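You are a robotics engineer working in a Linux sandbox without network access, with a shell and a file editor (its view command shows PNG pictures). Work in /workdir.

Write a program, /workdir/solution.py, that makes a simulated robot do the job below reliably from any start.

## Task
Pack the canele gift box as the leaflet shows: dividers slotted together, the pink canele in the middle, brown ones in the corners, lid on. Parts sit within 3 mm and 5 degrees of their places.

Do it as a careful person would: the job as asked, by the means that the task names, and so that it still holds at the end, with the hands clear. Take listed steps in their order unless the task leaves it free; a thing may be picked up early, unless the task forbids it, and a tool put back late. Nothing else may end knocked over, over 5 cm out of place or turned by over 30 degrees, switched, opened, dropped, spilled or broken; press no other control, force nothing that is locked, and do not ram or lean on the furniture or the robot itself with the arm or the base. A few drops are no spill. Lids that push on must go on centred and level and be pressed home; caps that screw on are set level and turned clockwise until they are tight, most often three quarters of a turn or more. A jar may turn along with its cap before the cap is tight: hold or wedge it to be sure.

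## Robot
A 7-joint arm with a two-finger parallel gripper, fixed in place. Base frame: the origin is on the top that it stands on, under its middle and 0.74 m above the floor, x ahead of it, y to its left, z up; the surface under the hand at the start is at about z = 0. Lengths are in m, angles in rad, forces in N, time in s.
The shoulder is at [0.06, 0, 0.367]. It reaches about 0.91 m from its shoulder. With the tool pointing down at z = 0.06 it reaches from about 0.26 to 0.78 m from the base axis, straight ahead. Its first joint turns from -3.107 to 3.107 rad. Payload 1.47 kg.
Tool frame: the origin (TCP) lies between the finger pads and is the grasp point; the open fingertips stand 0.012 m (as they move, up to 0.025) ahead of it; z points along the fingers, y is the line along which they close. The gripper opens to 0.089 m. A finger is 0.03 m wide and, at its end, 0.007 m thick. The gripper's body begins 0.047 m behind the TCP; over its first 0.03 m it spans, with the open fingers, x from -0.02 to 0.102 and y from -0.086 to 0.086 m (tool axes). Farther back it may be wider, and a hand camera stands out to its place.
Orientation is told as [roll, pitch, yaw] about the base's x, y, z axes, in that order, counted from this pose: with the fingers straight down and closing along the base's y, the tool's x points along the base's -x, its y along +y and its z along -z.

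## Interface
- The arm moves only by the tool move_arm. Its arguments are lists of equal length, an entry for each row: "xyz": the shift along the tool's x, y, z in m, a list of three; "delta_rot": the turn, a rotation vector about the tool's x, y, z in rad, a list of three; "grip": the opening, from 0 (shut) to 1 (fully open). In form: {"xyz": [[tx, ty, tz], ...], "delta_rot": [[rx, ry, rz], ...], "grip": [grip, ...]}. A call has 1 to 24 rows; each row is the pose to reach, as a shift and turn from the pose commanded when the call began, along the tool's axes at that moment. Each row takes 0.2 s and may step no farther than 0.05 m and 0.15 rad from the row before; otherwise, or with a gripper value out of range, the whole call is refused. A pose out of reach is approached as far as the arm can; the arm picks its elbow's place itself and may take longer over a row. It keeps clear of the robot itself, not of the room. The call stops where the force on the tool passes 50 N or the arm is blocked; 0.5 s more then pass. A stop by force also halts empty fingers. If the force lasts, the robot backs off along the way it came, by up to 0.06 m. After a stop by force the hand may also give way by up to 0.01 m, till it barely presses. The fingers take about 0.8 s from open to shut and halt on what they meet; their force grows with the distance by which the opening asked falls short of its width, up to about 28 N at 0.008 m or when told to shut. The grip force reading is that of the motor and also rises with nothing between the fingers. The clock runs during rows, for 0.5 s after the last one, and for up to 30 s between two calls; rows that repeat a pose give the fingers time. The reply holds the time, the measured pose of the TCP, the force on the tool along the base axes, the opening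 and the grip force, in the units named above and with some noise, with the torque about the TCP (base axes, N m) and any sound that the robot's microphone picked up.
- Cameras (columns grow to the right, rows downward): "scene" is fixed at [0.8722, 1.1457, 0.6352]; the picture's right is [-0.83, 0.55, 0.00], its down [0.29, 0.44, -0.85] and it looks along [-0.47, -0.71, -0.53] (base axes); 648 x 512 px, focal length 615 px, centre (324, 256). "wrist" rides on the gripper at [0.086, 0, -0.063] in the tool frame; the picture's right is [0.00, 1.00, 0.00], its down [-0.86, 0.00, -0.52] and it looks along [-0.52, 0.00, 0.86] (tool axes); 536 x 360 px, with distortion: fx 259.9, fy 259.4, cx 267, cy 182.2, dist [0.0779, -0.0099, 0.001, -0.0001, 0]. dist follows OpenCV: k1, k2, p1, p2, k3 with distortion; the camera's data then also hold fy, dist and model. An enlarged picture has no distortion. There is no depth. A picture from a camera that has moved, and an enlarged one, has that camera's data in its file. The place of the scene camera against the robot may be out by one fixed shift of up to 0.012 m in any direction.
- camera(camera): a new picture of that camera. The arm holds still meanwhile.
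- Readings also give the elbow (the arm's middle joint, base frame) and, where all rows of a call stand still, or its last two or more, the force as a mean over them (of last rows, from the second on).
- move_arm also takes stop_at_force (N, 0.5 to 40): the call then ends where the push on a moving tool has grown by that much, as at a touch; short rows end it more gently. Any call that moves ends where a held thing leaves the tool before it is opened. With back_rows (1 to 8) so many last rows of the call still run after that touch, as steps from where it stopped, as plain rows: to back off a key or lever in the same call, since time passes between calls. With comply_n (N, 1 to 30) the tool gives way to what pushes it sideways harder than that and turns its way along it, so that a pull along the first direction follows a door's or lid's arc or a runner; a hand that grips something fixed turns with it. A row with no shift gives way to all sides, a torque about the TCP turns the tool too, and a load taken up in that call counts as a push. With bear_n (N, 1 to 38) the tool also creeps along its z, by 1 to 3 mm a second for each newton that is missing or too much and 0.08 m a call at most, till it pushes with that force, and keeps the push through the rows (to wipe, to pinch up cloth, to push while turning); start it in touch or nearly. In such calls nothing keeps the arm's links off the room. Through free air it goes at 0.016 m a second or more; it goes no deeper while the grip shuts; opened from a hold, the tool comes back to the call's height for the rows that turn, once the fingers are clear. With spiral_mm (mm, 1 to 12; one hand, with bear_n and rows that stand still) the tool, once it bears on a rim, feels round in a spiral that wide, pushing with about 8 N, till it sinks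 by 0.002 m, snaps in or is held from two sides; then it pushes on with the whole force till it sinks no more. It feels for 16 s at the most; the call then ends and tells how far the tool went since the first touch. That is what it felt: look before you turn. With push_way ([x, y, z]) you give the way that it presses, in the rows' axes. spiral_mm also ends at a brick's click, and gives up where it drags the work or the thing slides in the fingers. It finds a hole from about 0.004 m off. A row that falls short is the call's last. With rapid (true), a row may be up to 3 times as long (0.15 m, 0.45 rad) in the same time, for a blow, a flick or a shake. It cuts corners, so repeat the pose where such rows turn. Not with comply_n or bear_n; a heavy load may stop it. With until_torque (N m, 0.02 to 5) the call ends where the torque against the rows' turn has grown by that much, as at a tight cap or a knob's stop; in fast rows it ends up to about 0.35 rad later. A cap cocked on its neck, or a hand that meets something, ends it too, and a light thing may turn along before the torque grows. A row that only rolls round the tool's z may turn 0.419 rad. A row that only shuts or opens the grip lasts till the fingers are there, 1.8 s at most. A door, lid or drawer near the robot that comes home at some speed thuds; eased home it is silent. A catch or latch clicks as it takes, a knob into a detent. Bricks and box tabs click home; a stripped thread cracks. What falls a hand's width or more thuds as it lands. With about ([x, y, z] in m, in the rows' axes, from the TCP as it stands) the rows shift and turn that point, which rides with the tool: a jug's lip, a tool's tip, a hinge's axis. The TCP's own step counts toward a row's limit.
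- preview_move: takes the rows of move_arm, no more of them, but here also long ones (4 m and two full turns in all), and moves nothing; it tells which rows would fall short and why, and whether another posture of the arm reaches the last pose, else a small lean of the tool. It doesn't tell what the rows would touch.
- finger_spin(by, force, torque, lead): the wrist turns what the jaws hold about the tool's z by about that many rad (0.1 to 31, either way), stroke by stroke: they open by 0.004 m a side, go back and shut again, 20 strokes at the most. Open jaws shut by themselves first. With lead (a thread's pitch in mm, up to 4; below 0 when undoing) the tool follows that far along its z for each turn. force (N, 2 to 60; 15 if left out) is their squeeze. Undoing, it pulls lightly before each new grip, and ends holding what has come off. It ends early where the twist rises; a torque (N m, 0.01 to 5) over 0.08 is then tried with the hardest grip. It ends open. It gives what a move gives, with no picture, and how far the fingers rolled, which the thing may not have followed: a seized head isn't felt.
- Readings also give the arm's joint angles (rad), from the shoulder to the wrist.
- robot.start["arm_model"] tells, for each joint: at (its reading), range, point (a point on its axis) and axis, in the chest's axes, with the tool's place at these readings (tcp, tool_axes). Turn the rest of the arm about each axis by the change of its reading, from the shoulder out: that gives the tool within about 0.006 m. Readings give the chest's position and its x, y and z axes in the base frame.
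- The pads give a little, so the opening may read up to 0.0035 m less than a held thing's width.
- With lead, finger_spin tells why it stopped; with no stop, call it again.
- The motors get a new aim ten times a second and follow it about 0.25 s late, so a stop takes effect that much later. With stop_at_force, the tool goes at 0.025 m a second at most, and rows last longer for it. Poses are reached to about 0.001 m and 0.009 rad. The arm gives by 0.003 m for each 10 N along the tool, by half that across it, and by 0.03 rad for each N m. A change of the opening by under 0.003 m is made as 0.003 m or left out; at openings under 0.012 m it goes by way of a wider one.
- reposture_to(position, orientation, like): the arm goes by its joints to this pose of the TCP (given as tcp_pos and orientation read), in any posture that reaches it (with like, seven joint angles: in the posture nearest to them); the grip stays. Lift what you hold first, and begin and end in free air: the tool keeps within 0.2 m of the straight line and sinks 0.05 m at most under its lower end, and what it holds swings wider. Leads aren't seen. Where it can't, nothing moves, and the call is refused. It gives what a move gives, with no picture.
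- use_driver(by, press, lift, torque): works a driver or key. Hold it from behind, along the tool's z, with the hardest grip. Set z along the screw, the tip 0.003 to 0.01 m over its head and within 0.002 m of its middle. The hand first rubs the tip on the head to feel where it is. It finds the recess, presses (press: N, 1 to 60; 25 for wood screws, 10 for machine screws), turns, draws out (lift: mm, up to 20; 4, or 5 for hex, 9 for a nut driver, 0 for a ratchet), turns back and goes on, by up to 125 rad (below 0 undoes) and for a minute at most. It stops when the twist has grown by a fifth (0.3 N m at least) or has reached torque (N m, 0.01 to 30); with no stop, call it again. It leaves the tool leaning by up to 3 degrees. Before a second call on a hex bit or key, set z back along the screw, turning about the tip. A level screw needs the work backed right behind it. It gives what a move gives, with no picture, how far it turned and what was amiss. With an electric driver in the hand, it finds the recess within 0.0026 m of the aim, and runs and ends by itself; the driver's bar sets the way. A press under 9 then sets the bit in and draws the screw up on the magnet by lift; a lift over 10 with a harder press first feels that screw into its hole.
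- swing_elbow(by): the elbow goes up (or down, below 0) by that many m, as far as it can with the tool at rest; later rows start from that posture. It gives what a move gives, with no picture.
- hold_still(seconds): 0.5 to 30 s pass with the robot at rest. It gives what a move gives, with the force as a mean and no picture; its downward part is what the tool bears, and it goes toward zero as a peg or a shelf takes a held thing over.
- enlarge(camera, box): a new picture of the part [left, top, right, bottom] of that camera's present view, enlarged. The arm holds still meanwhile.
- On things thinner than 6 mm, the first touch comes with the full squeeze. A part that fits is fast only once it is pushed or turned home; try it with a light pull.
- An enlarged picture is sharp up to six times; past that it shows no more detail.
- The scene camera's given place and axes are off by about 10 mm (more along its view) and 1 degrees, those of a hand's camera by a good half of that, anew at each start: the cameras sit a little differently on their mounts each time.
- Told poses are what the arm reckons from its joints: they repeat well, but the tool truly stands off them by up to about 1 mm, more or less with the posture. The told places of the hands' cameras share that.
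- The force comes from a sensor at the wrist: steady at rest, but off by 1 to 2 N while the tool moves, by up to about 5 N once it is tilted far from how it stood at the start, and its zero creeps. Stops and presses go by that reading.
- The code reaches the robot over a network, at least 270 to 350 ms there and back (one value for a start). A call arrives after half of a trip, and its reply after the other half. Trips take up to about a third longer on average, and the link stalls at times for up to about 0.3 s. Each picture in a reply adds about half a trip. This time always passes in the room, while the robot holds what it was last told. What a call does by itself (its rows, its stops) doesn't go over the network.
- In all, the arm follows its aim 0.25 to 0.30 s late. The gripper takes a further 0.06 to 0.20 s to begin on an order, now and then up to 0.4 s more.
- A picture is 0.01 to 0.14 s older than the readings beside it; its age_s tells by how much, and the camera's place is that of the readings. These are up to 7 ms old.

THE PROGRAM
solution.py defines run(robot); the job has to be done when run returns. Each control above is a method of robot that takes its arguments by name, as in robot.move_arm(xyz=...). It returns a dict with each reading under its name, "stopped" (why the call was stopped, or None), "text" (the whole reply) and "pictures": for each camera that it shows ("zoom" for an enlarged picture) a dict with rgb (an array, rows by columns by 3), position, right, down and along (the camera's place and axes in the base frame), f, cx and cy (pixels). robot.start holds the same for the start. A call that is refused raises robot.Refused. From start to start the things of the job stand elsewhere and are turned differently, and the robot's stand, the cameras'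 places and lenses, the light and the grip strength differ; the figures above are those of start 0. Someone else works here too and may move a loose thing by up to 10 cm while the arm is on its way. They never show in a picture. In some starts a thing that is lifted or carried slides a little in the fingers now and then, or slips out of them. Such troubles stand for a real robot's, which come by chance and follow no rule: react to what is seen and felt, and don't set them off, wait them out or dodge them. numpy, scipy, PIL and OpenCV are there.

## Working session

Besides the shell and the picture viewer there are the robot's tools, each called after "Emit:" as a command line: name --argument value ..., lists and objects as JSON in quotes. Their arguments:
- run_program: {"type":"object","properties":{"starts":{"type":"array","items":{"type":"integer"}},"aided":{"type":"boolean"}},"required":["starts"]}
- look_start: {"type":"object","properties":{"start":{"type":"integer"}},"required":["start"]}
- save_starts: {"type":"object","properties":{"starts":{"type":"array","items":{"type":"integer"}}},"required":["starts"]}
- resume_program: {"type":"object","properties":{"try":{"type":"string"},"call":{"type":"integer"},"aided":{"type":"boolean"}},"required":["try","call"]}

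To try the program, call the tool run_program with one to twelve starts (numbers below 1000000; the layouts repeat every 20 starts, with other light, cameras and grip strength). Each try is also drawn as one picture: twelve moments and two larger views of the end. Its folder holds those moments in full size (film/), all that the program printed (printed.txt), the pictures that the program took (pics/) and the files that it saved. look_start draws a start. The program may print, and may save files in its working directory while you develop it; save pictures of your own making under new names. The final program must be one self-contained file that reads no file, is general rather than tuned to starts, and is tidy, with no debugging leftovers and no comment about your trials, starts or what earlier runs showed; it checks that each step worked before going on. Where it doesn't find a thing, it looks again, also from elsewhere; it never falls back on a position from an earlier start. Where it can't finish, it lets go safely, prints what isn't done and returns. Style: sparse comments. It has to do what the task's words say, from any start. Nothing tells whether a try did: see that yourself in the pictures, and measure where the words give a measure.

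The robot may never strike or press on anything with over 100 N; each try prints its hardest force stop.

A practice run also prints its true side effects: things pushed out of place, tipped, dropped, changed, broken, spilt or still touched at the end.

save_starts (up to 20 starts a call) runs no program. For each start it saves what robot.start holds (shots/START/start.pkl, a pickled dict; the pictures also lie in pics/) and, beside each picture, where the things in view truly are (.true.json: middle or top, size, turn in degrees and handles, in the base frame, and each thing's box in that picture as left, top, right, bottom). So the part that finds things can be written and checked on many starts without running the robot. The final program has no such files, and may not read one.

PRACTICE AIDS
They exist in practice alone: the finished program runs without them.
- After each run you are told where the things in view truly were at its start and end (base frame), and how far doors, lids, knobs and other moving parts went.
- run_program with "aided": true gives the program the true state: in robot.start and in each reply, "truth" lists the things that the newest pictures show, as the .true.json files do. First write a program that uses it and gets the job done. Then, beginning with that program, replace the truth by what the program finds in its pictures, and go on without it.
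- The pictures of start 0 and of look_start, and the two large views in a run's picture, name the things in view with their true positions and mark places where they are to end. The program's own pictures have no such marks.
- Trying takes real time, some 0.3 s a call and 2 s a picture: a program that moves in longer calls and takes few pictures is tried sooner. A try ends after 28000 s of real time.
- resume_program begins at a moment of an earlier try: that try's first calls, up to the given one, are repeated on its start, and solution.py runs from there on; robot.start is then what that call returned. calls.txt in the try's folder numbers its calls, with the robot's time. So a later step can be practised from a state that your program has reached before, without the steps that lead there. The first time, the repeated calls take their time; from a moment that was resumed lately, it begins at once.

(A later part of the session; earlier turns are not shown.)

```bash
cd /workdir && ls && cat build.sh && wc -l src/*.py solution.py && cat src/a_vision.py
```

```text
build.sh
c.sh
core.py
dev
ed.py
kin.py
m1.png
m2.png
m3.png
mont.py
pics
runs
shots
solution.py
src
src_v1
src_v2
src_v3
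start0
t46.py
#!/bin/sh
cd /workdir
cat src/a_vision.py src/b_arm.py src/c_task.py > core.py
if [ "$1" = final ]; then cp core.py solution.py; else cat core.py src/z_hooks.py > solution.py; fi
python -c "import ast;ast.parse(open('solution.py').read())" && python -m pyflakes core.py 2>/dev/null; wc -l solution.py
   418 src/a_vision.py
   212 src/b_arm.py
   722 src/c_task.py
   105 src/z_hooks.py
  1457 solution.py
  2914 total
"""Packs the canele gift box: dividers, caneles, lid.

Things are found in the wrist camera's pictures, first by a coarse search for their colours and
then by fitting their edges. Poses are 4x4 matrices with the origin under the thing's middle.
"""
from collections import namedtuple
from contextlib import suppress
from copy import copy

import cv2
import numpy as np
from scipy.ndimage import gaussian_filter1d, map_coordinates
from scipy.spatial.transform import Rotation

MM = 0.001
QUARTER = np.pi / 2

BOX_BASE, BOX_OUTER, BOX_INNER = 0.093, 0.086, 0.081  # half widths
BOX_FLOOR, BOX_RIM = 0.006, 0.032
CELL, SLOT = 0.0544, 0.027
DIVIDER_HALF, DIVIDER_THICK, DIVIDER_HIGH = 0.0802, 0.003, 0.026
CANELE_HIGH = 0.037
CANELE_PROFILE = ((0.0187, 0.002), (0.01655, 0.032), (0.014, 0.036))  # radius, height
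LID_HALF, LID_TOP, RIBBON_HALF = 0.092, 0.046, 0.0053
STAND_TOP = 0.010  # of the caneles' board and the dividers' rack
LEAFLET_HALF, LEAFLET_HIGH, LEAFLET_LEAN = 0.21, 0.265, np.radians(25)
MOUNT_PLAY = (0.004, 0.004, 0.008, 0.01, 0.01, 0.01)

# How far a guessed pose may be out, along and about its own axes
SLIDING = (0.005, 0.005, 0, 0, 0, 0)
STANDING = (0.005, 0.005, 0, 0, 0, 0.05)
TILTED = (0.005, 0.005, 0.01, 0.1, 0.1, 0.05)
ROUGH = (0.01, 0.01, 0.01, 0.01, 0.01, 0.05)


# ---------------------------------------------------------------- geometry

def frame(xyz=(0, 0, 0), turn=(0, 0, 0)):
    pose = np.eye(4)
    pose[:3, :3] = cv2.Rodrigues(np.array(turn, float))[0]
    pose[:3, 3] = xyz
    return pose


def upright(x, y, z=0.0, yaw=0.0):
    return frame((x, y, z), (0, 0, yaw))


def apply(pose, points):
    return np.asarray(points) @ pose[:3, :3].T + pose[:3, 3]


def between(first, second):
    return np.linalg.inv(first) @ second


def turn_of(pose):
    return Rotation.from_matrix(pose[:3, :3]).as_rotvec()


def yaw_of(pose):
    return np.arctan2(pose[1, 0], pose[0, 0])


def tilt_of(pose):
    return np.arccos(np.clip(pose[2, 2], -1, 1))


def apart(first, second):
    return np.linalg.norm(first[:2, 3] - second[:2, 3])


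def wrap(angle, period=2 * np.pi):
    return (angle + period / 2) % period - period / 2


def heading(angle):
    return np.array([np.cos(angle), np.sin(angle), 0.0])


def ramp(value, low, high):
    return np.clip((value - low) / (high - low), 0, 1)


def corners(xs, ys, zs):
    return np.array([(x, y, z) for x in xs for y in ys for z in zs], float)


def ring(radius, z, count):
    return np.array([radius * heading(a) + (0, 0, z) for a in np.arange(count) * 2 * np.pi / count])


def four_ways(points):
    return np.vstack([apply(upright(0, 0, 0, k * QUARTER), points) for k in range(4)])


# ---------------------------------------------------------------- pictures

class Lens:
    """What is learnt about the wrist camera: its true mount and the colour of pale wood in it."""

    def __init__(self):
        self.mount = np.eye(4)
        self.tint = np.array([-0.18, -0.34])


class View:
    """An undistorted picture, as maps of how much each pixel looks like each material."""

    def __init__(self, picture, lens):
        self.lens = lens
        self.told = np.eye(4)
        axes = np.array([picture["right"], picture["down"], picture["along"]]).T
        self.told[:3, :3] = Rotation.from_matrix(axes).as_matrix()
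        self.told[:3, 3] = picture["position"]
        self.focal = picture["f"]
        self.centre = np.array([picture["cx"], picture["cy"]])
        logs = np.log(cv2.GaussianBlur(picture["rgb"].astype(np.float32), (0, 0), 0.6) + 5)
        self.chroma = np.diff(logs, axis=2)
        self.light = logs[..., 1]
        self.hidden = np.zeros(self.light.shape, np.uint8)
        self.classify()

    def classify(self):
        a, b = np.moveaxis(self.chroma - self.lens.tint.astype(np.float32), 2, 0)
        wood = (abs(a + 0.07) < 0.15) & (abs(b - a) < 0.1)
        light = self.light - np.median(self.light[wood] if wood.mean() > 0.02 else self.light)
        rosy = b - a
        red = ramp(-a, 0.45, 0.7) * ramp(rosy, 0.35, 0.6)
        self.maps = {
            "light": light / 0.3,
            "ridge": np.clip((light - cv2.GaussianBlur(light, (0, 0), self.focal / 60)) / 0.15, -1, 1),
            "wood": np.clip(a / 0.15, -1.6, 0.6),
            "pale": ramp(a, -0.12, -0.03) * ramp(-abs(rosy), -0.25, -0.12) * ramp(-b, -0.2, -0.1),
            "white": ramp(b + 0.25 * light, 0.06, 0.3) * ramp(-abs(rosy - 0.1), -0.35, -0.2),
            "red": ramp(-a, 0.25, 0.7) * ramp(rosy, 0.25, 0.65) * ramp(-light, 0.1, 0.4),
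            "ruddy": ramp(-a, 0.1, 0.4) * ramp(rosy, 0.1, 0.35),
            "green": ramp(-rosy, 0.08, 0.5),
            "pink": ramp(rosy, 0.1, 0.5) * ramp(light, -0.75, -0.4) * (1 - red),
            "rosy": ramp(rosy, -0.05, 0.4),
            "dark": np.clip(-light, -0.5, 1.1) + np.clip(rosy, -0.2, 0.25) - 2 * red,
            "brown": ramp(rosy, 0.03, 0.22) * ramp(-light, 0.15, 0.6) * ramp(-a, -0.06, 0.02) * (1 - red),
        }

    @property
    def camera(self):
        return self.told @ self.lens.mount

    def project(self, points, pose=np.eye(4)):
        local = apply(between(self.camera, pose), points)
        depth = np.maximum(local[..., 2], 0.01)
        return self.centre + self.focal * local[..., :2] / depth[..., None], depth

    def without(self, points, pose):
        """The same view with all that lies behind the hull of these points hidden."""
        view = copy(self)
        outline = cv2.convexHull(self.project(points, pose)[0].round().astype(np.int32))
        view.hidden = cv2.fillConvexPoly(self.hidden.copy(), outline, 1)
        return view

    def sample(self, image, pixels):
        """Values at these pixels, NaN where they are hidden or out of the picture."""
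        where = np.moveaxis(pixels[..., ::-1], -1, 0)
        values = map_coordinates(image, where, order=1, cval=np.nan)
        values[map_coordinates(self.hidden, where, order=0) > 0] = np.nan
        return values

    def share(self, colour, points, pose):
        values = self.sample(self.maps[colour], self.project(points, pose)[0])
        return np.nan if np.isnan(values).all() else np.nanmean(values)


# ---------------------------------------------------------------- models
# An edge is (start, end, a point on its brighter side, map). A probe is (map, points, weight).

Model = namedtuple("Model", "edges probes piece yaws grid least")


def silhouette(points, eye, colour):
    rays = points - eye
    middle = points.mean(0)
    axes = np.linalg.svd([middle - eye])[2]
    flat = rays @ axes[1:].T / (rays @ axes[0])[:, None]
    hull = points[cv2.convexHull(flat.astype(np.float32), returnPoints=False).ravel()]
    return [(start, end, middle, colour) for start, end in zip(hull, np.roll(hull, -1, 0))]


def box_edges(eye):
    edges = []
    for k in range(4):
        side = upright(0, 0, 0, k * QUARTER)
        out = eye @ side[:3, 0]

        def slope(corner):
            return (corner[0] - out) / (eye[2] - corner[1])

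        def line(corner, half, inside, colour):
            x, z = corner
            edges.append((*apply(side, [(x, -half, z), (x, half, z), (x + inside, 0, z)]), colour))

        outer = [(BOX_OUTER - MM, BOX_RIM), (BOX_OUTER, BOX_RIM - MM),
                 (BOX_BASE, BOX_FLOOR - MM / 2), (BOX_BASE, MM / 2)]
        line(max(outer, key=slope), 0.078, -0.01, "wood")
        if out > BOX_INNER:
            inner = [(BOX_INNER + MM, BOX_RIM), (BOX_INNER, BOX_RIM - MM)]
            line(min(inner, key=slope), 0.066, 0.01, "light")
    return edges


def box_model():
    def square(half, z):
        return four_ways(corners([half], np.linspace(-0.07, 0.07, 6), [z]))

    rim = square(0.0835, BOX_RIM)
    probes = [("pale", rim, 0.4), ("pale", square(0.104, 0.016), -0.4),
              ("ridge", rim, 0.5), ("ridge", square(0.076, BOX_RIM), -0.3)]
    return Model(box_edges, probes, 0.012, np.radians(np.arange(0, 90, 3)), 2 * MM, 0.35)


def divider_model(colour, outline):
    points = np.vstack([corners((-x, x), (-y, y), (z, DIVIDER_HIGH - z)) for x, y, z in (
        (DIVIDER_HALF, 0.001, 0.0015), (DIVIDER_HALF - 0.0015, 0.001, 0), (DIVIDER_HALF - 0.001, 0.0015, 0.001))])
    along = np.linspace(-0.07, 0.07, 12)
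    top = [DIVIDER_HIGH - MM]
    probes = [(colour, corners(along, [0], top), 0.5),
              (colour, corners(along[::2], [0], [0.012]), 0.2),
              (colour, corners((-0.078, -0.075, 0.075, 0.078), [0], top), 0.3),
              (colour, corners(along[1::2], (-0.006, 0.006), top), -0.6),
              (colour, corners((-0.088, -0.084, 0.084, 0.088), [0], top), -0.4)]
    return Model(lambda eye: silhouette(points, eye, outline), probes, 0.008,
                 np.radians(np.arange(0, 180, 1.5)), 1.5 * MM, 0.58)


def canele_model(colour, outline, points):
    probes = [(colour, ring(0.012, z, 8), 0.33) for z in (0.008, 0.018, 0.030)]
    probes.append((colour, ring(0.034, 0.018, 12), -0.7))
    return Model(lambda eye: silhouette(points, eye, outline), probes, 0.005, [0.0], 2 * MM, 0.6)


def lid_edges(eye):
    edges = silhouette(corners((-LID_HALF, LID_HALF), (-LID_HALF, LID_HALF), (0, LID_TOP - MM / 2)), eye, "wood")
    w, z = RIBBON_HALF, LID_TOP
    for k in range(4):
        a, b, c, d, inside = apply(upright(0, 0, 0, k * QUARTER), [
            (0.03, -w, z), (LID_HALF, -w, z), (LID_HALF, w, z), (0.03, w, z), (0.06, 0, z)])
        edges += [(a, b, inside, "red"), (b, c, inside, "red"), (c, d, inside, "red")]
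    return edges


def lid_model():
    along = (0.03, 0.05, 0.07, 0.085)
    probes = [("red", four_ways(corners(along, [0], [LID_TOP])), 0.7),
              ("pale", four_ways(corners(along[::2], (-0.015, 0.015), [LID_TOP])), 0.3),
              ("red", four_ways(corners(along[::2], (-0.012, 0.012), [LID_TOP])), -0.7)]
    return Model(lid_edges, probes, 0.012, np.radians(np.arange(0, 90, 3)), 3 * MM, 0.45)


BOX, LID = box_model(), lid_model()
DIVIDERS = {"white": divider_model("white", "white"), "red": divider_model("ruddy", "red")}
CANELE_POINTS = np.vstack([ring(radius, z, 24) for radius, z in CANELE_PROFILE])
CANELES = {colour: canele_model(colour, outline, CANELE_POINTS)
           for colour, outline in (("pink", "pink"), ("green", "green"), ("brown", "dark"))}
# In the box's shade a brown canele shows only by its hue, which ends short of its pale rim.
CANELES_IN_SHADE = dict(CANELES, brown=canele_model("brown", "rosy", CANELE_POINTS * 0.94 + (0, 0, MM)))


# ---------------------------------------------------------------- search and fit

def scan(view, model, centre, span, z=0.0, most=6):
    """Upright poses within span of centre whose colours match the model, the best first."""
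    pad = int(max(np.hypot(*points[:, :2].T).max() for _, points, _ in model.probes) / model.grid) + 2
    half = int(span / model.grid)
    size = 2 * half + 1
    steps = np.arange(-half - pad, half + pad + 1) * model.grid
    x, y = np.meshgrid(centre[0] + steps, centre[1] + steps, indexing="ij")
    layers = []
    for colour, points, weight in model.probes:
        pixels = view.project(np.dstack([x, y, np.full(x.shape, z + points[0, 2])]))[0]
        layer = view.sample(view.maps[colour], pixels)
        layers.append(np.nan_to_num(layer) * np.float32(weight / len(points)))
    best, best_yaw = np.full((size, size), -9.0), np.zeros((size, size))
    for yaw in model.yaws:
        score = np.zeros((size, size), np.float32)
        for layer, (_, points, _) in zip(layers, model.probes):
            for i, j, _ in pad + np.rint(apply(upright(0, 0, 0, yaw), points) / model.grid).astype(int):
                score += layer[i:i + size, j:j + size]
        best_yaw[score > best] = yaw
        best = np.maximum(best, score)
    x, y = x[pad:-pad, pad:-pad], y[pad:-pad, pad:-pad]
    found = []
    while len(found) < most and best.max() > model.least:
        at = np.unravel_index(best.argmax(), best.shape)
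        found.append(upright(x[at], y[at], z, best_yaw[at]))
        best[np.hypot(x - x[at], y - y[at]) < 0.028] = -9
    return found


def trace(view, model, pose, reach):
    """For the visible pieces of the model's edges: the point, and the pixel and normal of the edge near it."""
    pieces, colours = [], []
    for start, end, inside, colour in model.edges(between(pose, view.camera)[:3, 3]):
        count = max(1, round(np.linalg.norm(end - start) / model.piece))
        step = (end - start) / count
        pieces += [(start + (i + 0.15) * step, start + (i + 0.85) * step, inside) for i in range(count)]
        colours += [colour] * count
    pieces, colours = np.array(pieces), np.array(colours)
    pixels, depth = view.project(pieces, pose)
    middle, along = pixels[:, :2].mean(1), pixels[:, 1] - pixels[:, 0]
    length = np.linalg.norm(along, axis=1) + 1e-9
    normal = along[:, ::-1] * (1, -1) / length[:, None]
    normal *= np.sign(((middle - pixels[:, 2]) * normal).sum(1))[:, None]
    scale = view.focal / depth[:, :2].mean(1)
    blur = max(reach / 8, 0.8 / np.median(scale))
    offsets = np.linspace(-1, 1, 61) * (reach + blur)
    grid = (middle[:, None, None] + along[:, None, None] * np.linspace(-0.5, 0.5, 7)[:, None]
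            + (normal * scale[:, None])[:, None, None] * offsets[:, None, None])
    profile = np.zeros(grid.shape[:2])
    for colour in set(colours):
        profile[colours == colour] = view.sample(view.maps[colour], grid[colours == colour]).mean(2)
    visible = ~np.isnan(profile[:, 22:39]).any(1) & (length > 0.4 * MM * scale)
    width = blur / (offsets[1] - offsets[0])
    drop = np.nan_to_num(-2.5 * width * gaussian_filter1d(profile, width, axis=1, order=1, mode="nearest", truncate=2.5))
    peaks = (drop[:, 1:-1] > drop[:, :-2]) & (drop[:, 1:-1] >= drop[:, 2:]) & (drop[:, 1:-1] > 0.12)
    at = 1 + (peaks * drop[:, 1:-1] / (1 + (offsets[1:-1] / reach) ** 2)).argmax(1)
    left, top, right = (drop[np.arange(len(at)), at + k] for k in (-1, 0, 1))
    shift = offsets[at] + (offsets[1] - offsets[0]) * (right - left) / np.maximum(2 * (2 * top - left - right), 1e-9)
    keep = visible & peaks.any(1)
    edge = middle + normal * (shift * scale)[:, None]
    return pieces[keep, :2].mean(1), edge[keep], (normal / scale[:, None])[keep], visible.sum()


Fit = namedtuple("Fit", "pose match count doubt")


def fit(views, model, guess, freedom, reaches=(6 * MM, 3 * MM, 1.5 * MM), tolerance=0.6 * MM, with_mount=False):
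    """Fits the model's edges. freedom: how far the guess may be out along and about its own axes."""
    lens = views[0].lens
    mount = lens.mount
    spread = np.r_[freedom, MOUNT_PLAY if with_mount else [0] * 6]
    free = np.flatnonzero(spread)

    def settle(x):
        full = np.zeros(12)
        full[free] = x * spread[free]
        lens.mount = mount @ frame(full[6:9], full[9:]) if with_mount else mount
        return guess @ frame(full[:3], full[3:6])

    def errors(x):
        pose = settle(x)
        return np.concatenate([((view.project(points, pose)[0] - edge) * normal).sum(1)
                               for view, (points, edge, normal, _) in zip(views, traces)])

    x = np.zeros(len(free))
    for reach in reaches:
        traces = [trace(view, model, settle(x), reach) for view in views]
        for noise in np.linspace(reach / 2, max(reach / 5, tolerance / 2), 5):
            error = errors(x)
            slopes = np.array([errors(x + step) - error for step in np.eye(len(x)) * 1e-3]) / 1e-3
            weighted = slopes / (noise ** 2 + error ** 2 * (1 + (error / (3 * noise)) ** 2))
            certainty = weighted @ slopes.T + np.eye(len(x))
            x = x - np.linalg.solve(certainty, weighted @ error + x)
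    good = int((abs(errors(x)) < tolerance).sum())
    doubt = np.zeros(12)
    doubt[free] = np.sqrt(np.diag(np.linalg.inv(certainty))) * spread[free]
    return Fit(settle(x), good / max(1, sum(t[3] for t in traces)), good, doubt[:6])


def recognise(view, model, centre, span, freedom, levels=(0.0,), tolerance=MM, most=3):
    """Fits of all that looks like the model near centre, the best first."""
    fits = [fit([view], model, guess, freedom, tolerance=tolerance)
            for z in levels for guess in scan(view, model, centre, span, z, most)]
    return sorted(fits, key=lambda found: -found.count * found.match)


def fit_lid(view, guess):
    """Flat on the table, unless the picture says otherwise."""
    flat = fit([view], LID, upright(*guess[:2, 3], 0, yaw_of(guess)), STANDING, tolerance=0.9 * MM)
    tilted = fit([view], LID, guess, TILTED, (0.01, 0.006, 0.003, 0.0015), 0.9 * MM)
    return flat if flat.match > 0.85 * tilted.match else tilted


def end_on(view, colour, pose):
    """The divider's pose, slid along it to where the picture shows its end, or None."""
    beyond = between(pose, view.camera)[0, 3] > DIVIDER_HALF
    shifts = np.arange(-0.02, 0.02, 0.2 * MM)
    line = corners(DIVIDER_HALF + shifts, [0], [0.0015 if beyond else DIVIDER_HIGH - 0.0015])
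    profile = view.sample(view.maps[colour], view.project(line, pose)[0])
    drop = np.nan_to_num(-gaussian_filter1d(profile, 3, order=1, mode="nearest", truncate=2.5)) * 7.5
    return pose @ frame((shifts[drop.argmax()], 0, 0)) if drop.max() > 0.25 else None


def calibrate(views, poses):
    """Finds the camera's mount from views of the box and the box's pose as each of them gave it."""
    lens = views[0].lens
    rows = np.vstack([np.c_[np.eye(3)[:, :2], -view.camera[:3, :3]] for view in views])
    x, y, *shift = np.linalg.lstsq(rows, np.concatenate([pose[:3, 3] for pose in poses]), rcond=None)[0]
    lens.mount = lens.mount @ frame(shift)
    box = fit(views, BOX, upright(x, y, 0, yaw_of(poses[-1])), STANDING, (0.006, 0.004, 0.002, 0.0015), with_mount=True).pose
    return box, min(fit([view], BOX, box, (1e-5,) * 6, (0.0015,)).match for view in views)


def find_leaflet(view, box):
    """Pose of the leaflet's front foot with x pointing away from it, or None."""
    steps = np.arange(-0.4, 0.4, 0.004)
    x, y = np.meshgrid(box[0, 3] + steps, box[1, 3] + steps, indexing="ij")
    white = view.sample(view.maps["white"], view.project(np.dstack([x, y, 0 * x]))[0]) > 0.4
    paper = cv2.morphologyEx(cv2.medianBlur(white.astype(np.uint8), 5), cv2.MORPH_OPEN, np.ones((5, 5)))
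    count, labels, stats, _ = cv2.connectedComponentsWithStats(paper)
    if count < 2:
        return None
    sheet = labels == 1 + stats[1:, cv2.CC_STAT_AREA].argmax()
    outline = cv2.approxPolyDP(cv2.convexHull(np.c_[x[sheet], y[sheet]].astype(np.float32)), 0.01, True)[:, 0]
    ends = np.stack([outline, np.roll(outline, -1, 0)], 1)
    first, second = ends[np.linalg.norm(ends.mean(1) - box[:2, 3], axis=1).argmin()].astype(float)
    if np.linalg.norm(second - first) < LEAFLET_HALF:
        return None
    foot = upright(*(first + second) / 2, 0, np.arctan2(*(second - first)[::-1]) + QUARTER)
    return foot if between(foot, box)[0, 3] > 0 else foot @ upright(0, 0, 0, np.pi)
```

```bash
cd /workdir && cat src/b_arm.py && cat src/z_hooks.py
```

```text
# ---------------------------------------------------------------- arm

SHOULDER = np.array([0.06, 0.0, 0.367])
FULL_OPENING = 0.0888
FINGERS_DOWN = np.diag([1.0, -1.0, -1.0, 1.0])
TOLD_ZERO = np.diag([-1.0, 1.0, -1.0])  # the tool's axes at an orientation reading of zero
CAMERA_AT = np.array([0.086, 0.0, -0.063])
NECK = 0.247  # from the TCP back to the wrist


class Trouble(Exception):
    """A step did not work; it may be tried again."""


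class OutOfReach(Trouble):
    pass


def hand_at(point, facing, tilt=0.0):
    """Fingers down, the camera on the side `facing`; with tilt they point that way too."""
    return upright(*point, facing) @ FINGERS_DOWN @ frame(turn=(0, tilt, 0))


def vantage(spot, distance, facing, tilt):
    """A hand pose that has the spot in the part of the picture that the fingers leave free."""
    sight = np.array([-np.sin(0.35), 0, np.cos(0.35)])
    return hand_at(spot, facing, tilt) @ frame(-CAMERA_AT - distance * sight)


def raised(pose, height):
    return frame((0, 0, height)) @ pose


def bearing(point):
    return np.arctan2(point[1] - SHOULDER[1], point[0] - SHOULDER[0])


def radius_of(point):
    return np.hypot(point[0] - SHOULDER[0], point[1] - SHOULDER[1])


def polar(radius, angle, z=0.0):
    return SHOULDER * (1, 1, 0) + radius * heading(angle) + (0, 0, z)


def wrist_turn(hand):
    return wrap(yaw_of(hand) - bearing(hand[:3, 3]))


def fingertip(opening):
    return np.interp(opening, (0.018, 0.036, 0.053, 0.071, 0.089), (0.024, 0.023, 0.021, 0.017, 0.011))


def finger_points(opening, side):
    tip, inner = fingertip(opening), opening / 2 - MM
    return np.vstack([corners((-0.017, 0.017), (side * inner, side * (inner + 0.013)), [tip + 2 * MM]),
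                      corners((-0.02, 0.02), (side * inner, side * (inner + 0.022)), [tip - 0.04]),
                      corners((-0.02, 0.02), (side * inner, side * (inner + 0.045)), [-0.04])])


def arm_points(hand, opening):
    """Points on the fingers, the hand and the forearm, and how thick the arm is around each."""
    y = opening / 2 + np.array([0.0, 0.004, 0.009])
    thin = np.vstack([corners(np.linspace(-0.015, 0.015, 5), np.r_[y, -y], fingertip(opening) - np.array([0, 0.02])),
                      corners(np.linspace(-0.02, 0.11, 8), np.linspace(-0.086, 0.086, 9), [-0.047]),
                      corners([-0.07], (-0.03, 0, 0.03), (-0.09, -0.13))])
    neck = apply(hand, corners([0], [0], (-0.14, -0.19, -NECK)))
    back = -heading(bearing(neck[-1]))
    back -= hand[:3, 2] * (back @ hand[:3, 2])
    wrist = neck[-1] + 0.076 * back / np.linalg.norm(back)
    sag = np.sqrt(max(0.325 ** 2 - np.sum((wrist - SHOULDER) ** 2) / 4, 0))
    elbow = (wrist + SHOULDER) / 2 + (0, 0, 0.8 * sag)
    thick = np.vstack([neck, np.linspace(wrist, elbow, 7)])
    return np.vstack([apply(hand, thin), thick]), np.r_[np.zeros(len(thin)), np.full(len(thick), 0.052)]


class Chain:
    """The arm's joints, for postures with the elbow straight up."""

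    def __init__(self, start):
        model = start["arm_model"]
        self.zero, self.axes = np.array(model["at"]), np.array(model["axis"])
        self.points = np.add(model["point"], start["chest position"])
        self.tool = frame(np.add(model["tcp"], start["chest position"]))
        self.tool[:3, :3] = Rotation.from_matrix(np.transpose(model["tool_axes"])).as_matrix()

    def solve(self, hand):
        joints = np.array([bearing(hand[:3, 3]), 0.0, 0.0, 2.0, 0.0, 1.1, -wrist_turn(hand)])
        for _ in range(25):
            link, axes, points = np.eye(4), [], []
            for point, axis, angle in zip(self.points, self.axes, joints - self.zero):
                axes.append(link[:3, :3] @ axis)
                points.append(apply(link, point))
                link = link @ frame(point, axis * angle) @ frame(-point)
            tool = link @ self.tool
            error = np.r_[hand[:3, 3] - tool[:3, 3], turn_of(hand @ np.linalg.inv(tool))]
            if np.linalg.norm(error) < MM / 2:
                return joints
            slopes = np.c_[np.cross(axes, tool[:3, 3] - points), axes].T * (1, 1, 0, 1, 1, 1, 1)
            step = np.linalg.pinv(slopes, 1e-3) @ error
            joints += step / max(1, 2 * abs(step).max())
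        return None

    def strain(self, hand):
        """0 for a pose that the arm takes with ease, over 1 for one that it should not try."""
        joints = self.solve(hand)
        if joints is None:
            return 2.0
        elbow, forearm, wrist = joints[3], abs(joints[4]), abs(joints[6])
        return max(0, (elbow - 3.02) / 0.12, (0.85 - elbow) / 0.3, (forearm - 0.8) / 0.9, (wrist - 2.0) / 0.7)


class Arm:
    def __init__(self, robot):
        self.robot = robot
        self.chain = Chain(robot.start)
        self.read(robot.start)
        self.aim = self.pose.copy()
        self.opening = min(self.width, FULL_OPENING)

    def read(self, reply):
        self.pose = frame(reply["tcp_pos"])
        self.pose[:3, :3] = Rotation.from_euler("xyz", reply["orientation"]).as_matrix() @ TOLD_ZERO
        self.width, self.squeeze = reply["grip_width"], reply["grip_force"]
        self.joints = reply["joint angles"]
        return reply

    @property
    def height(self):
        return self.pose[2, 3]

    def rows(self, poses):
        steps = [between(self.aim, pose) for pose in poses]
        return dict(xyz=[step[:3, 3].tolist() for step in steps], delta_rot=[turn_of(step).tolist() for step in steps],
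                    grip=[self.opening / FULL_OPENING] * len(steps))

    @staticmethod
    def path(start, goal, step, eased=False):
        """Poses on an arc round the base, turning the way that the last joint allows."""
        first, last = start[:3, 3], goal[:3, 3]
        swing = wrap(bearing(last) - bearing(first))
        spin = wrist_turn(goal) - wrist_turn(start) + swing
        rest = turn_of(between(upright(0, 0, 0, spin) @ start, goal))
        near, far = radius_of(first), radius_of(last)
        length = np.linalg.norm([swing * max(near, far), far - near, last[2] - first[2]])
        count = max(length / step, (abs(spin) + np.linalg.norm(rest)) / 0.14, 0.5)
        count = int(np.ceil(count * (QUARTER if eased else 1)))
        poses = []
        for t in np.arange(1, count + 1) / count:
            t = (1 - np.cos(np.pi * t)) / 2 if eased else t
            pose = upright(0, 0, 0, t * spin) @ start @ frame(turn=t * rest)
            pose[:3, 3] = polar(near + t * (far - near), bearing(first) + t * swing, first[2] + t * (last[2] - first[2]))
            poses.append(pose)
        return poses

    def move(self, goal, step=0.045, opening=None, touch=None, eased=False):
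        """Goes to the pose. With touch (N) it tells whether it met something; any other stop is trouble."""
        if opening is not None:
            self.opening = opening
        poses = self.path(self.aim, goal, step, eased)
        for first in range(0, len(poses), 20):
            part = poses[first:first + 20]
            options = {"stop_at_force": touch} if touch else {}
            stopped = self.read(self.robot.move_arm(**self.rows(part), **options))["stopped"]
            if stopped:
                passed = [self.aim] + part
                self.aim = min(passed, key=lambda pose: np.linalg.norm(between(pose, self.pose)[:3] - np.eye(4)[:3]))
                self.aim[2, 3] = self.height
            else:
                self.aim = part[-1]
            # The arm stops up to half a millimetre beside its aim, so readings only trim the reckoning.
            error = between(self.aim, self.pose)
            astray = np.linalg.norm(error[:3, 3]) > 0.004 or np.linalg.norm(turn_of(error)) > 0.03
            gain = 1.0 if astray else 0.25
            self.aim = self.aim @ frame(gain * error[:3, 3], gain * turn_of(error))
            if stopped and touch and "left the tool" not in stopped:
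                return True
            if stopped:
                raise Trouble(f"the move was stopped: {stopped}")
        if np.linalg.norm(self.pose[:3, 3] - goal[:3, 3]) > 0.01:
            raise OutOfReach("the hand fell short of its goal")
        return False

    def travel(self, goal, opening):
        """Takes the empty hand to a pose in free air and sets the elbow upright there."""
        with suppress(OutOfReach):
            self.move(goal, opening=opening)
        joints = self.chain.solve(goal)
        if joints is None or abs(joints - self.joints).max() > 0.3 or apart(self.pose, goal) > 0.005:
            self.take_posture(goal)

    def rise(self, height, step=0.03):
        if self.aim[2, 3] < height - MM:
            self.move(raised(self.aim, height - self.aim[2, 3]), step)

    def grip(self, opening):
        self.opening = opening
        self.read(self.robot.move_arm(**self.rows([self.aim])))

    @property
    def holding(self):
        return self.squeeze > 1.5 and self.width > MM

    def take_posture(self, goal):
        joints = self.chain.solve(goal)
        if joints is None:
            raise OutOfReach("the arm does not get there")
        angles = Rotation.from_matrix(goal[:3, :3] @ TOLD_ZERO).as_euler("xyz")
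        self.read(self.robot.reposture_to(position=goal[:3, 3].tolist(), orientation=angles.tolist(), like=joints.tolist()))
        self.aim = self.pose.copy()


# ======================= practice hooks (not in the final program)
import pickle as _pickle, sys as _sys, traceback as _tb, functools as _ft
_S = dict(n=0, truth={}, pics=[], clock=0, lens=None)
def _log(*a):
    with open("out.txt", "a") as f: print(*a, file=f)
def _p(T): return "[%.1f %.1f %.1f y%.1f t%.1f]" % (*(T[:3, 3] * 1000), np.degrees(yaw_of(T)), np.degrees(tilt_of(T)))
def _name(model):
    return {id(BOX): "box", id(LID): "lid", **{id(m): "div-" + c for c, m in DIVIDERS.items()}, **{id(m): "can-" + c for c, m in [*CANELES.items(), *CANELES_IN_SHADE.items()]}}.get(id(model), "?")
_TN = {"box": "paulownia box", "lid": "wooden box lid", "div-white": "box divider", "div-red": "box divider", "can-pink": "berry canele", "can-green": "matcha canele", "can-brown": "plain canele"}
_fit = fit
_FITS = []
def fit(views, model, guess, freedom, *a, **k):
    f = _fit(views, model, guess, freedom, *a, **k)
    fr = _sys._getframe(1); who = fr.f_code.co_name
    while who.startswith("<"): fr = fr.f_back; who = fr.f_code.co_name
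    if who == "recognise" and fr.f_back.f_code.co_name == "lid_sits": who = "lid_sits"
    if who in ("recognise", "spot_dividers", "calibrate", "spot_caneles"): return f
    t = [t for t in getattr(views[-1], "truth", []) if t["name"] == _TN.get(_name(model))]
    s = ""
    if t:
        mid = apply(f.pose, (0, 0, {"box": .016, "lid": .0355, "div": .013, "can": .0185}[_name(model)[:3]]))
        t = min(t, key=lambda t: np.linalg.norm(t["centre"] - mid))
        s = " err %s tyaw %s ttilt %s" % (((mid - t["centre"]) * 1000).round(1), t["yaw"], t["tilt"])
    d = between(guess, f.pose)
    if who != "locate_canele" or len(views) == 2 and freedom[2] < 0.01: _log("     fit#%s %s %s %s d%s m%.2f n%d doubt%.2f%s" % (getattr(views[-1], "n", "?"), who, _name(model), _p(f.pose), (d[:3, 3] * 1000).round(1), f.match, f.count, f.doubt[:2].max() * 1000, s))
    _FITS.append(dict(n=[getattr(v, "n", None) for v in views], who=who, model=_name(model), guess=guess, pose=f.pose, match=f.match))
    return f
_end_on = end_on
def end_on(view, colour, pose):
    r = _end_on(view, colour, pose)
    _log("     end_on", None if r is None else round(between(pose, r)[0, 3] * 1000, 1))
    return r
class _Proxy:
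    def __init__(s, r): s._r = r; s.start = r.start; s.Refused = r.Refused
    def __getattr__(s, name):
        def call(**k):
            try: r = getattr(s._r, name)(**k)
            except s._r.Refused as e:
                _log("   REFUSED", name, e); raise
            _S["n"] += 1
            if name == "preview_move":
                if "would fall short" in r: _log("     preview short:", r["text"][:200].replace("\n", " "))
                return r
            if "truth" in r: _S["truth"] = r["truth"]
            if "tcp_pos" in r:
                extra = [l for l in r["text"].split("\n") if l.split(":")[0] not in ("clock", "tcp_pos", "orientation", "force", "torque", "grip_width", "grip_force", "joint angles", "elbow", "chest position", "chest axes", "mean force", "joints allow a turn about the tool's z of")]
                if "leant" in r["text"]: print("LEANT", _S["n"])
                _log("   %d %s t%.0f %s F%s w%.1f/%.1f g%.1f q3=%.2f %s %s" % (_S["n"], name[:4], r["clock"], (np.array(r["tcp_pos"]) * 1000).round(1), r["force"], r["grip_width"] * 1000, k["grip"][-1] * 88.8 if "grip" in k else -1, r["grip_force"], r["joint angles"][2], ("touch%s" % k["stop_at_force"]) if "stop_at_force" in k else "", (r["stopped"], extra) if r["stopped"] or extra else ""))
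            return r
        return call
_look = Packer.look
def _look2(self, *a, **k):
    v = _look(self, *a, **k); v.n = _S["n"]; v.truth = _S["truth"]
    _S["pics"].append(dict(n=v.n, hand=self.arm.pose.copy(), width=self.arm.width, truth=v.truth, box=self.box, who=[f.name for f in _tb.extract_stack()[-5:-1]]))
    return v
Packer.look = _look2
def _wrap(name):
    f = getattr(Packer, name)
    @_ft.wraps(f)
    def g(self, *a, **k):
        _log("STEP", name, *[x for x in a if isinstance(x, str)])
        try: r = f(self, *a, **k)
        except Trouble as e:
            _log("TROUBLE", name, e, "call", _S["n"]); print("T", _S["n"], name, e); raise
        if name == "get_bearings":
            _log("  mount", (self.lens.mount[:3, 3] * 1000).round(1), (turn_of(self.lens.mount) * 1000).round(1), "box", _p(self.box), "leaflet", self.leaflet is not None and _p(self.leaflet), self.last_seen)
        _S["lens"] = (self.lens.mount, self.lens.tint); _S["leaflet"] = self.leaflet
        return r
    setattr(Packer, name, g)
for _n in ("get_bearings", "pack_divider", "pack_canele", "move_canele", "lay_lid_aside", "check_caneles", "pack_lid"): _wrap(_n)
def _final():
    pics = [p for p in _S["pics"] if "inspect" in p["who"] and p["truth"]]
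    boxes = [f for f in _FITS if f["model"] == "box"]
    if not pics: return
    p = pics[-1]; B = [f for f in boxes if f["n"] == [p["n"]]][-1]["pose"]
    out = []
    for t in p["truth"]:
        l = apply(np.linalg.inv(B), t["centre"]) * 1000
        if t["name"].endswith(" canele") and abs(l[:2]).max() < 90:
            out.append("%.1f" % np.linalg.norm(l - np.r_[54.4 * np.round(l[:2] / 54.4), 24.5]) + ("t%d" % t["tilt"] if t["tilt"] > 1 else ""))
    print("off", " ".join(out), "calls", _S["n"])
_loc = Packer.locate_canele
def _loc2(self, colour, guess):
    k = len(_FITS)
    try: r = _loc(self, colour, guess)
    except Trouble:
        _log("   LOCATE failed, best", max([f["match"] for f in _FITS[k + 6:]], default=0)); raise
    mid = apply(r, (0, 0, .0185)); T = [t for t in _S["truth"] if t["name"] == _TN["can-" + colour]]
    t = min(T, key=lambda t: np.linalg.norm(t["centre"] - mid)) if T else None
    _log("   LOCATED", _p(r), "m%.2f" % [f["match"] for f in _FITS[k:] if f["pose"] is r][0], t and ("err", ((mid - t["centre"]) * 1000).round(1), "true", t["centre"], "tilt", t["tilt"]))
    return r
Packer.locate_canele = _loc2
_run = run
def _inject(robot): return robot
#INJECT
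def run(robot):
    np.set_printoptions(suppress=True, linewidth=200, precision=3)
    try:
        _run(_Proxy(_inject(robot)))
    except Exception:
        _log(_tb.format_exc()); print(_tb.format_exc()[-600:])
    _final()
    _pickle.dump(dict(pics=_S["pics"], lens=_S["lens"], leaflet=_S.get("leaflet"), fits=_FITS), open("log.pkl", "wb"))
```

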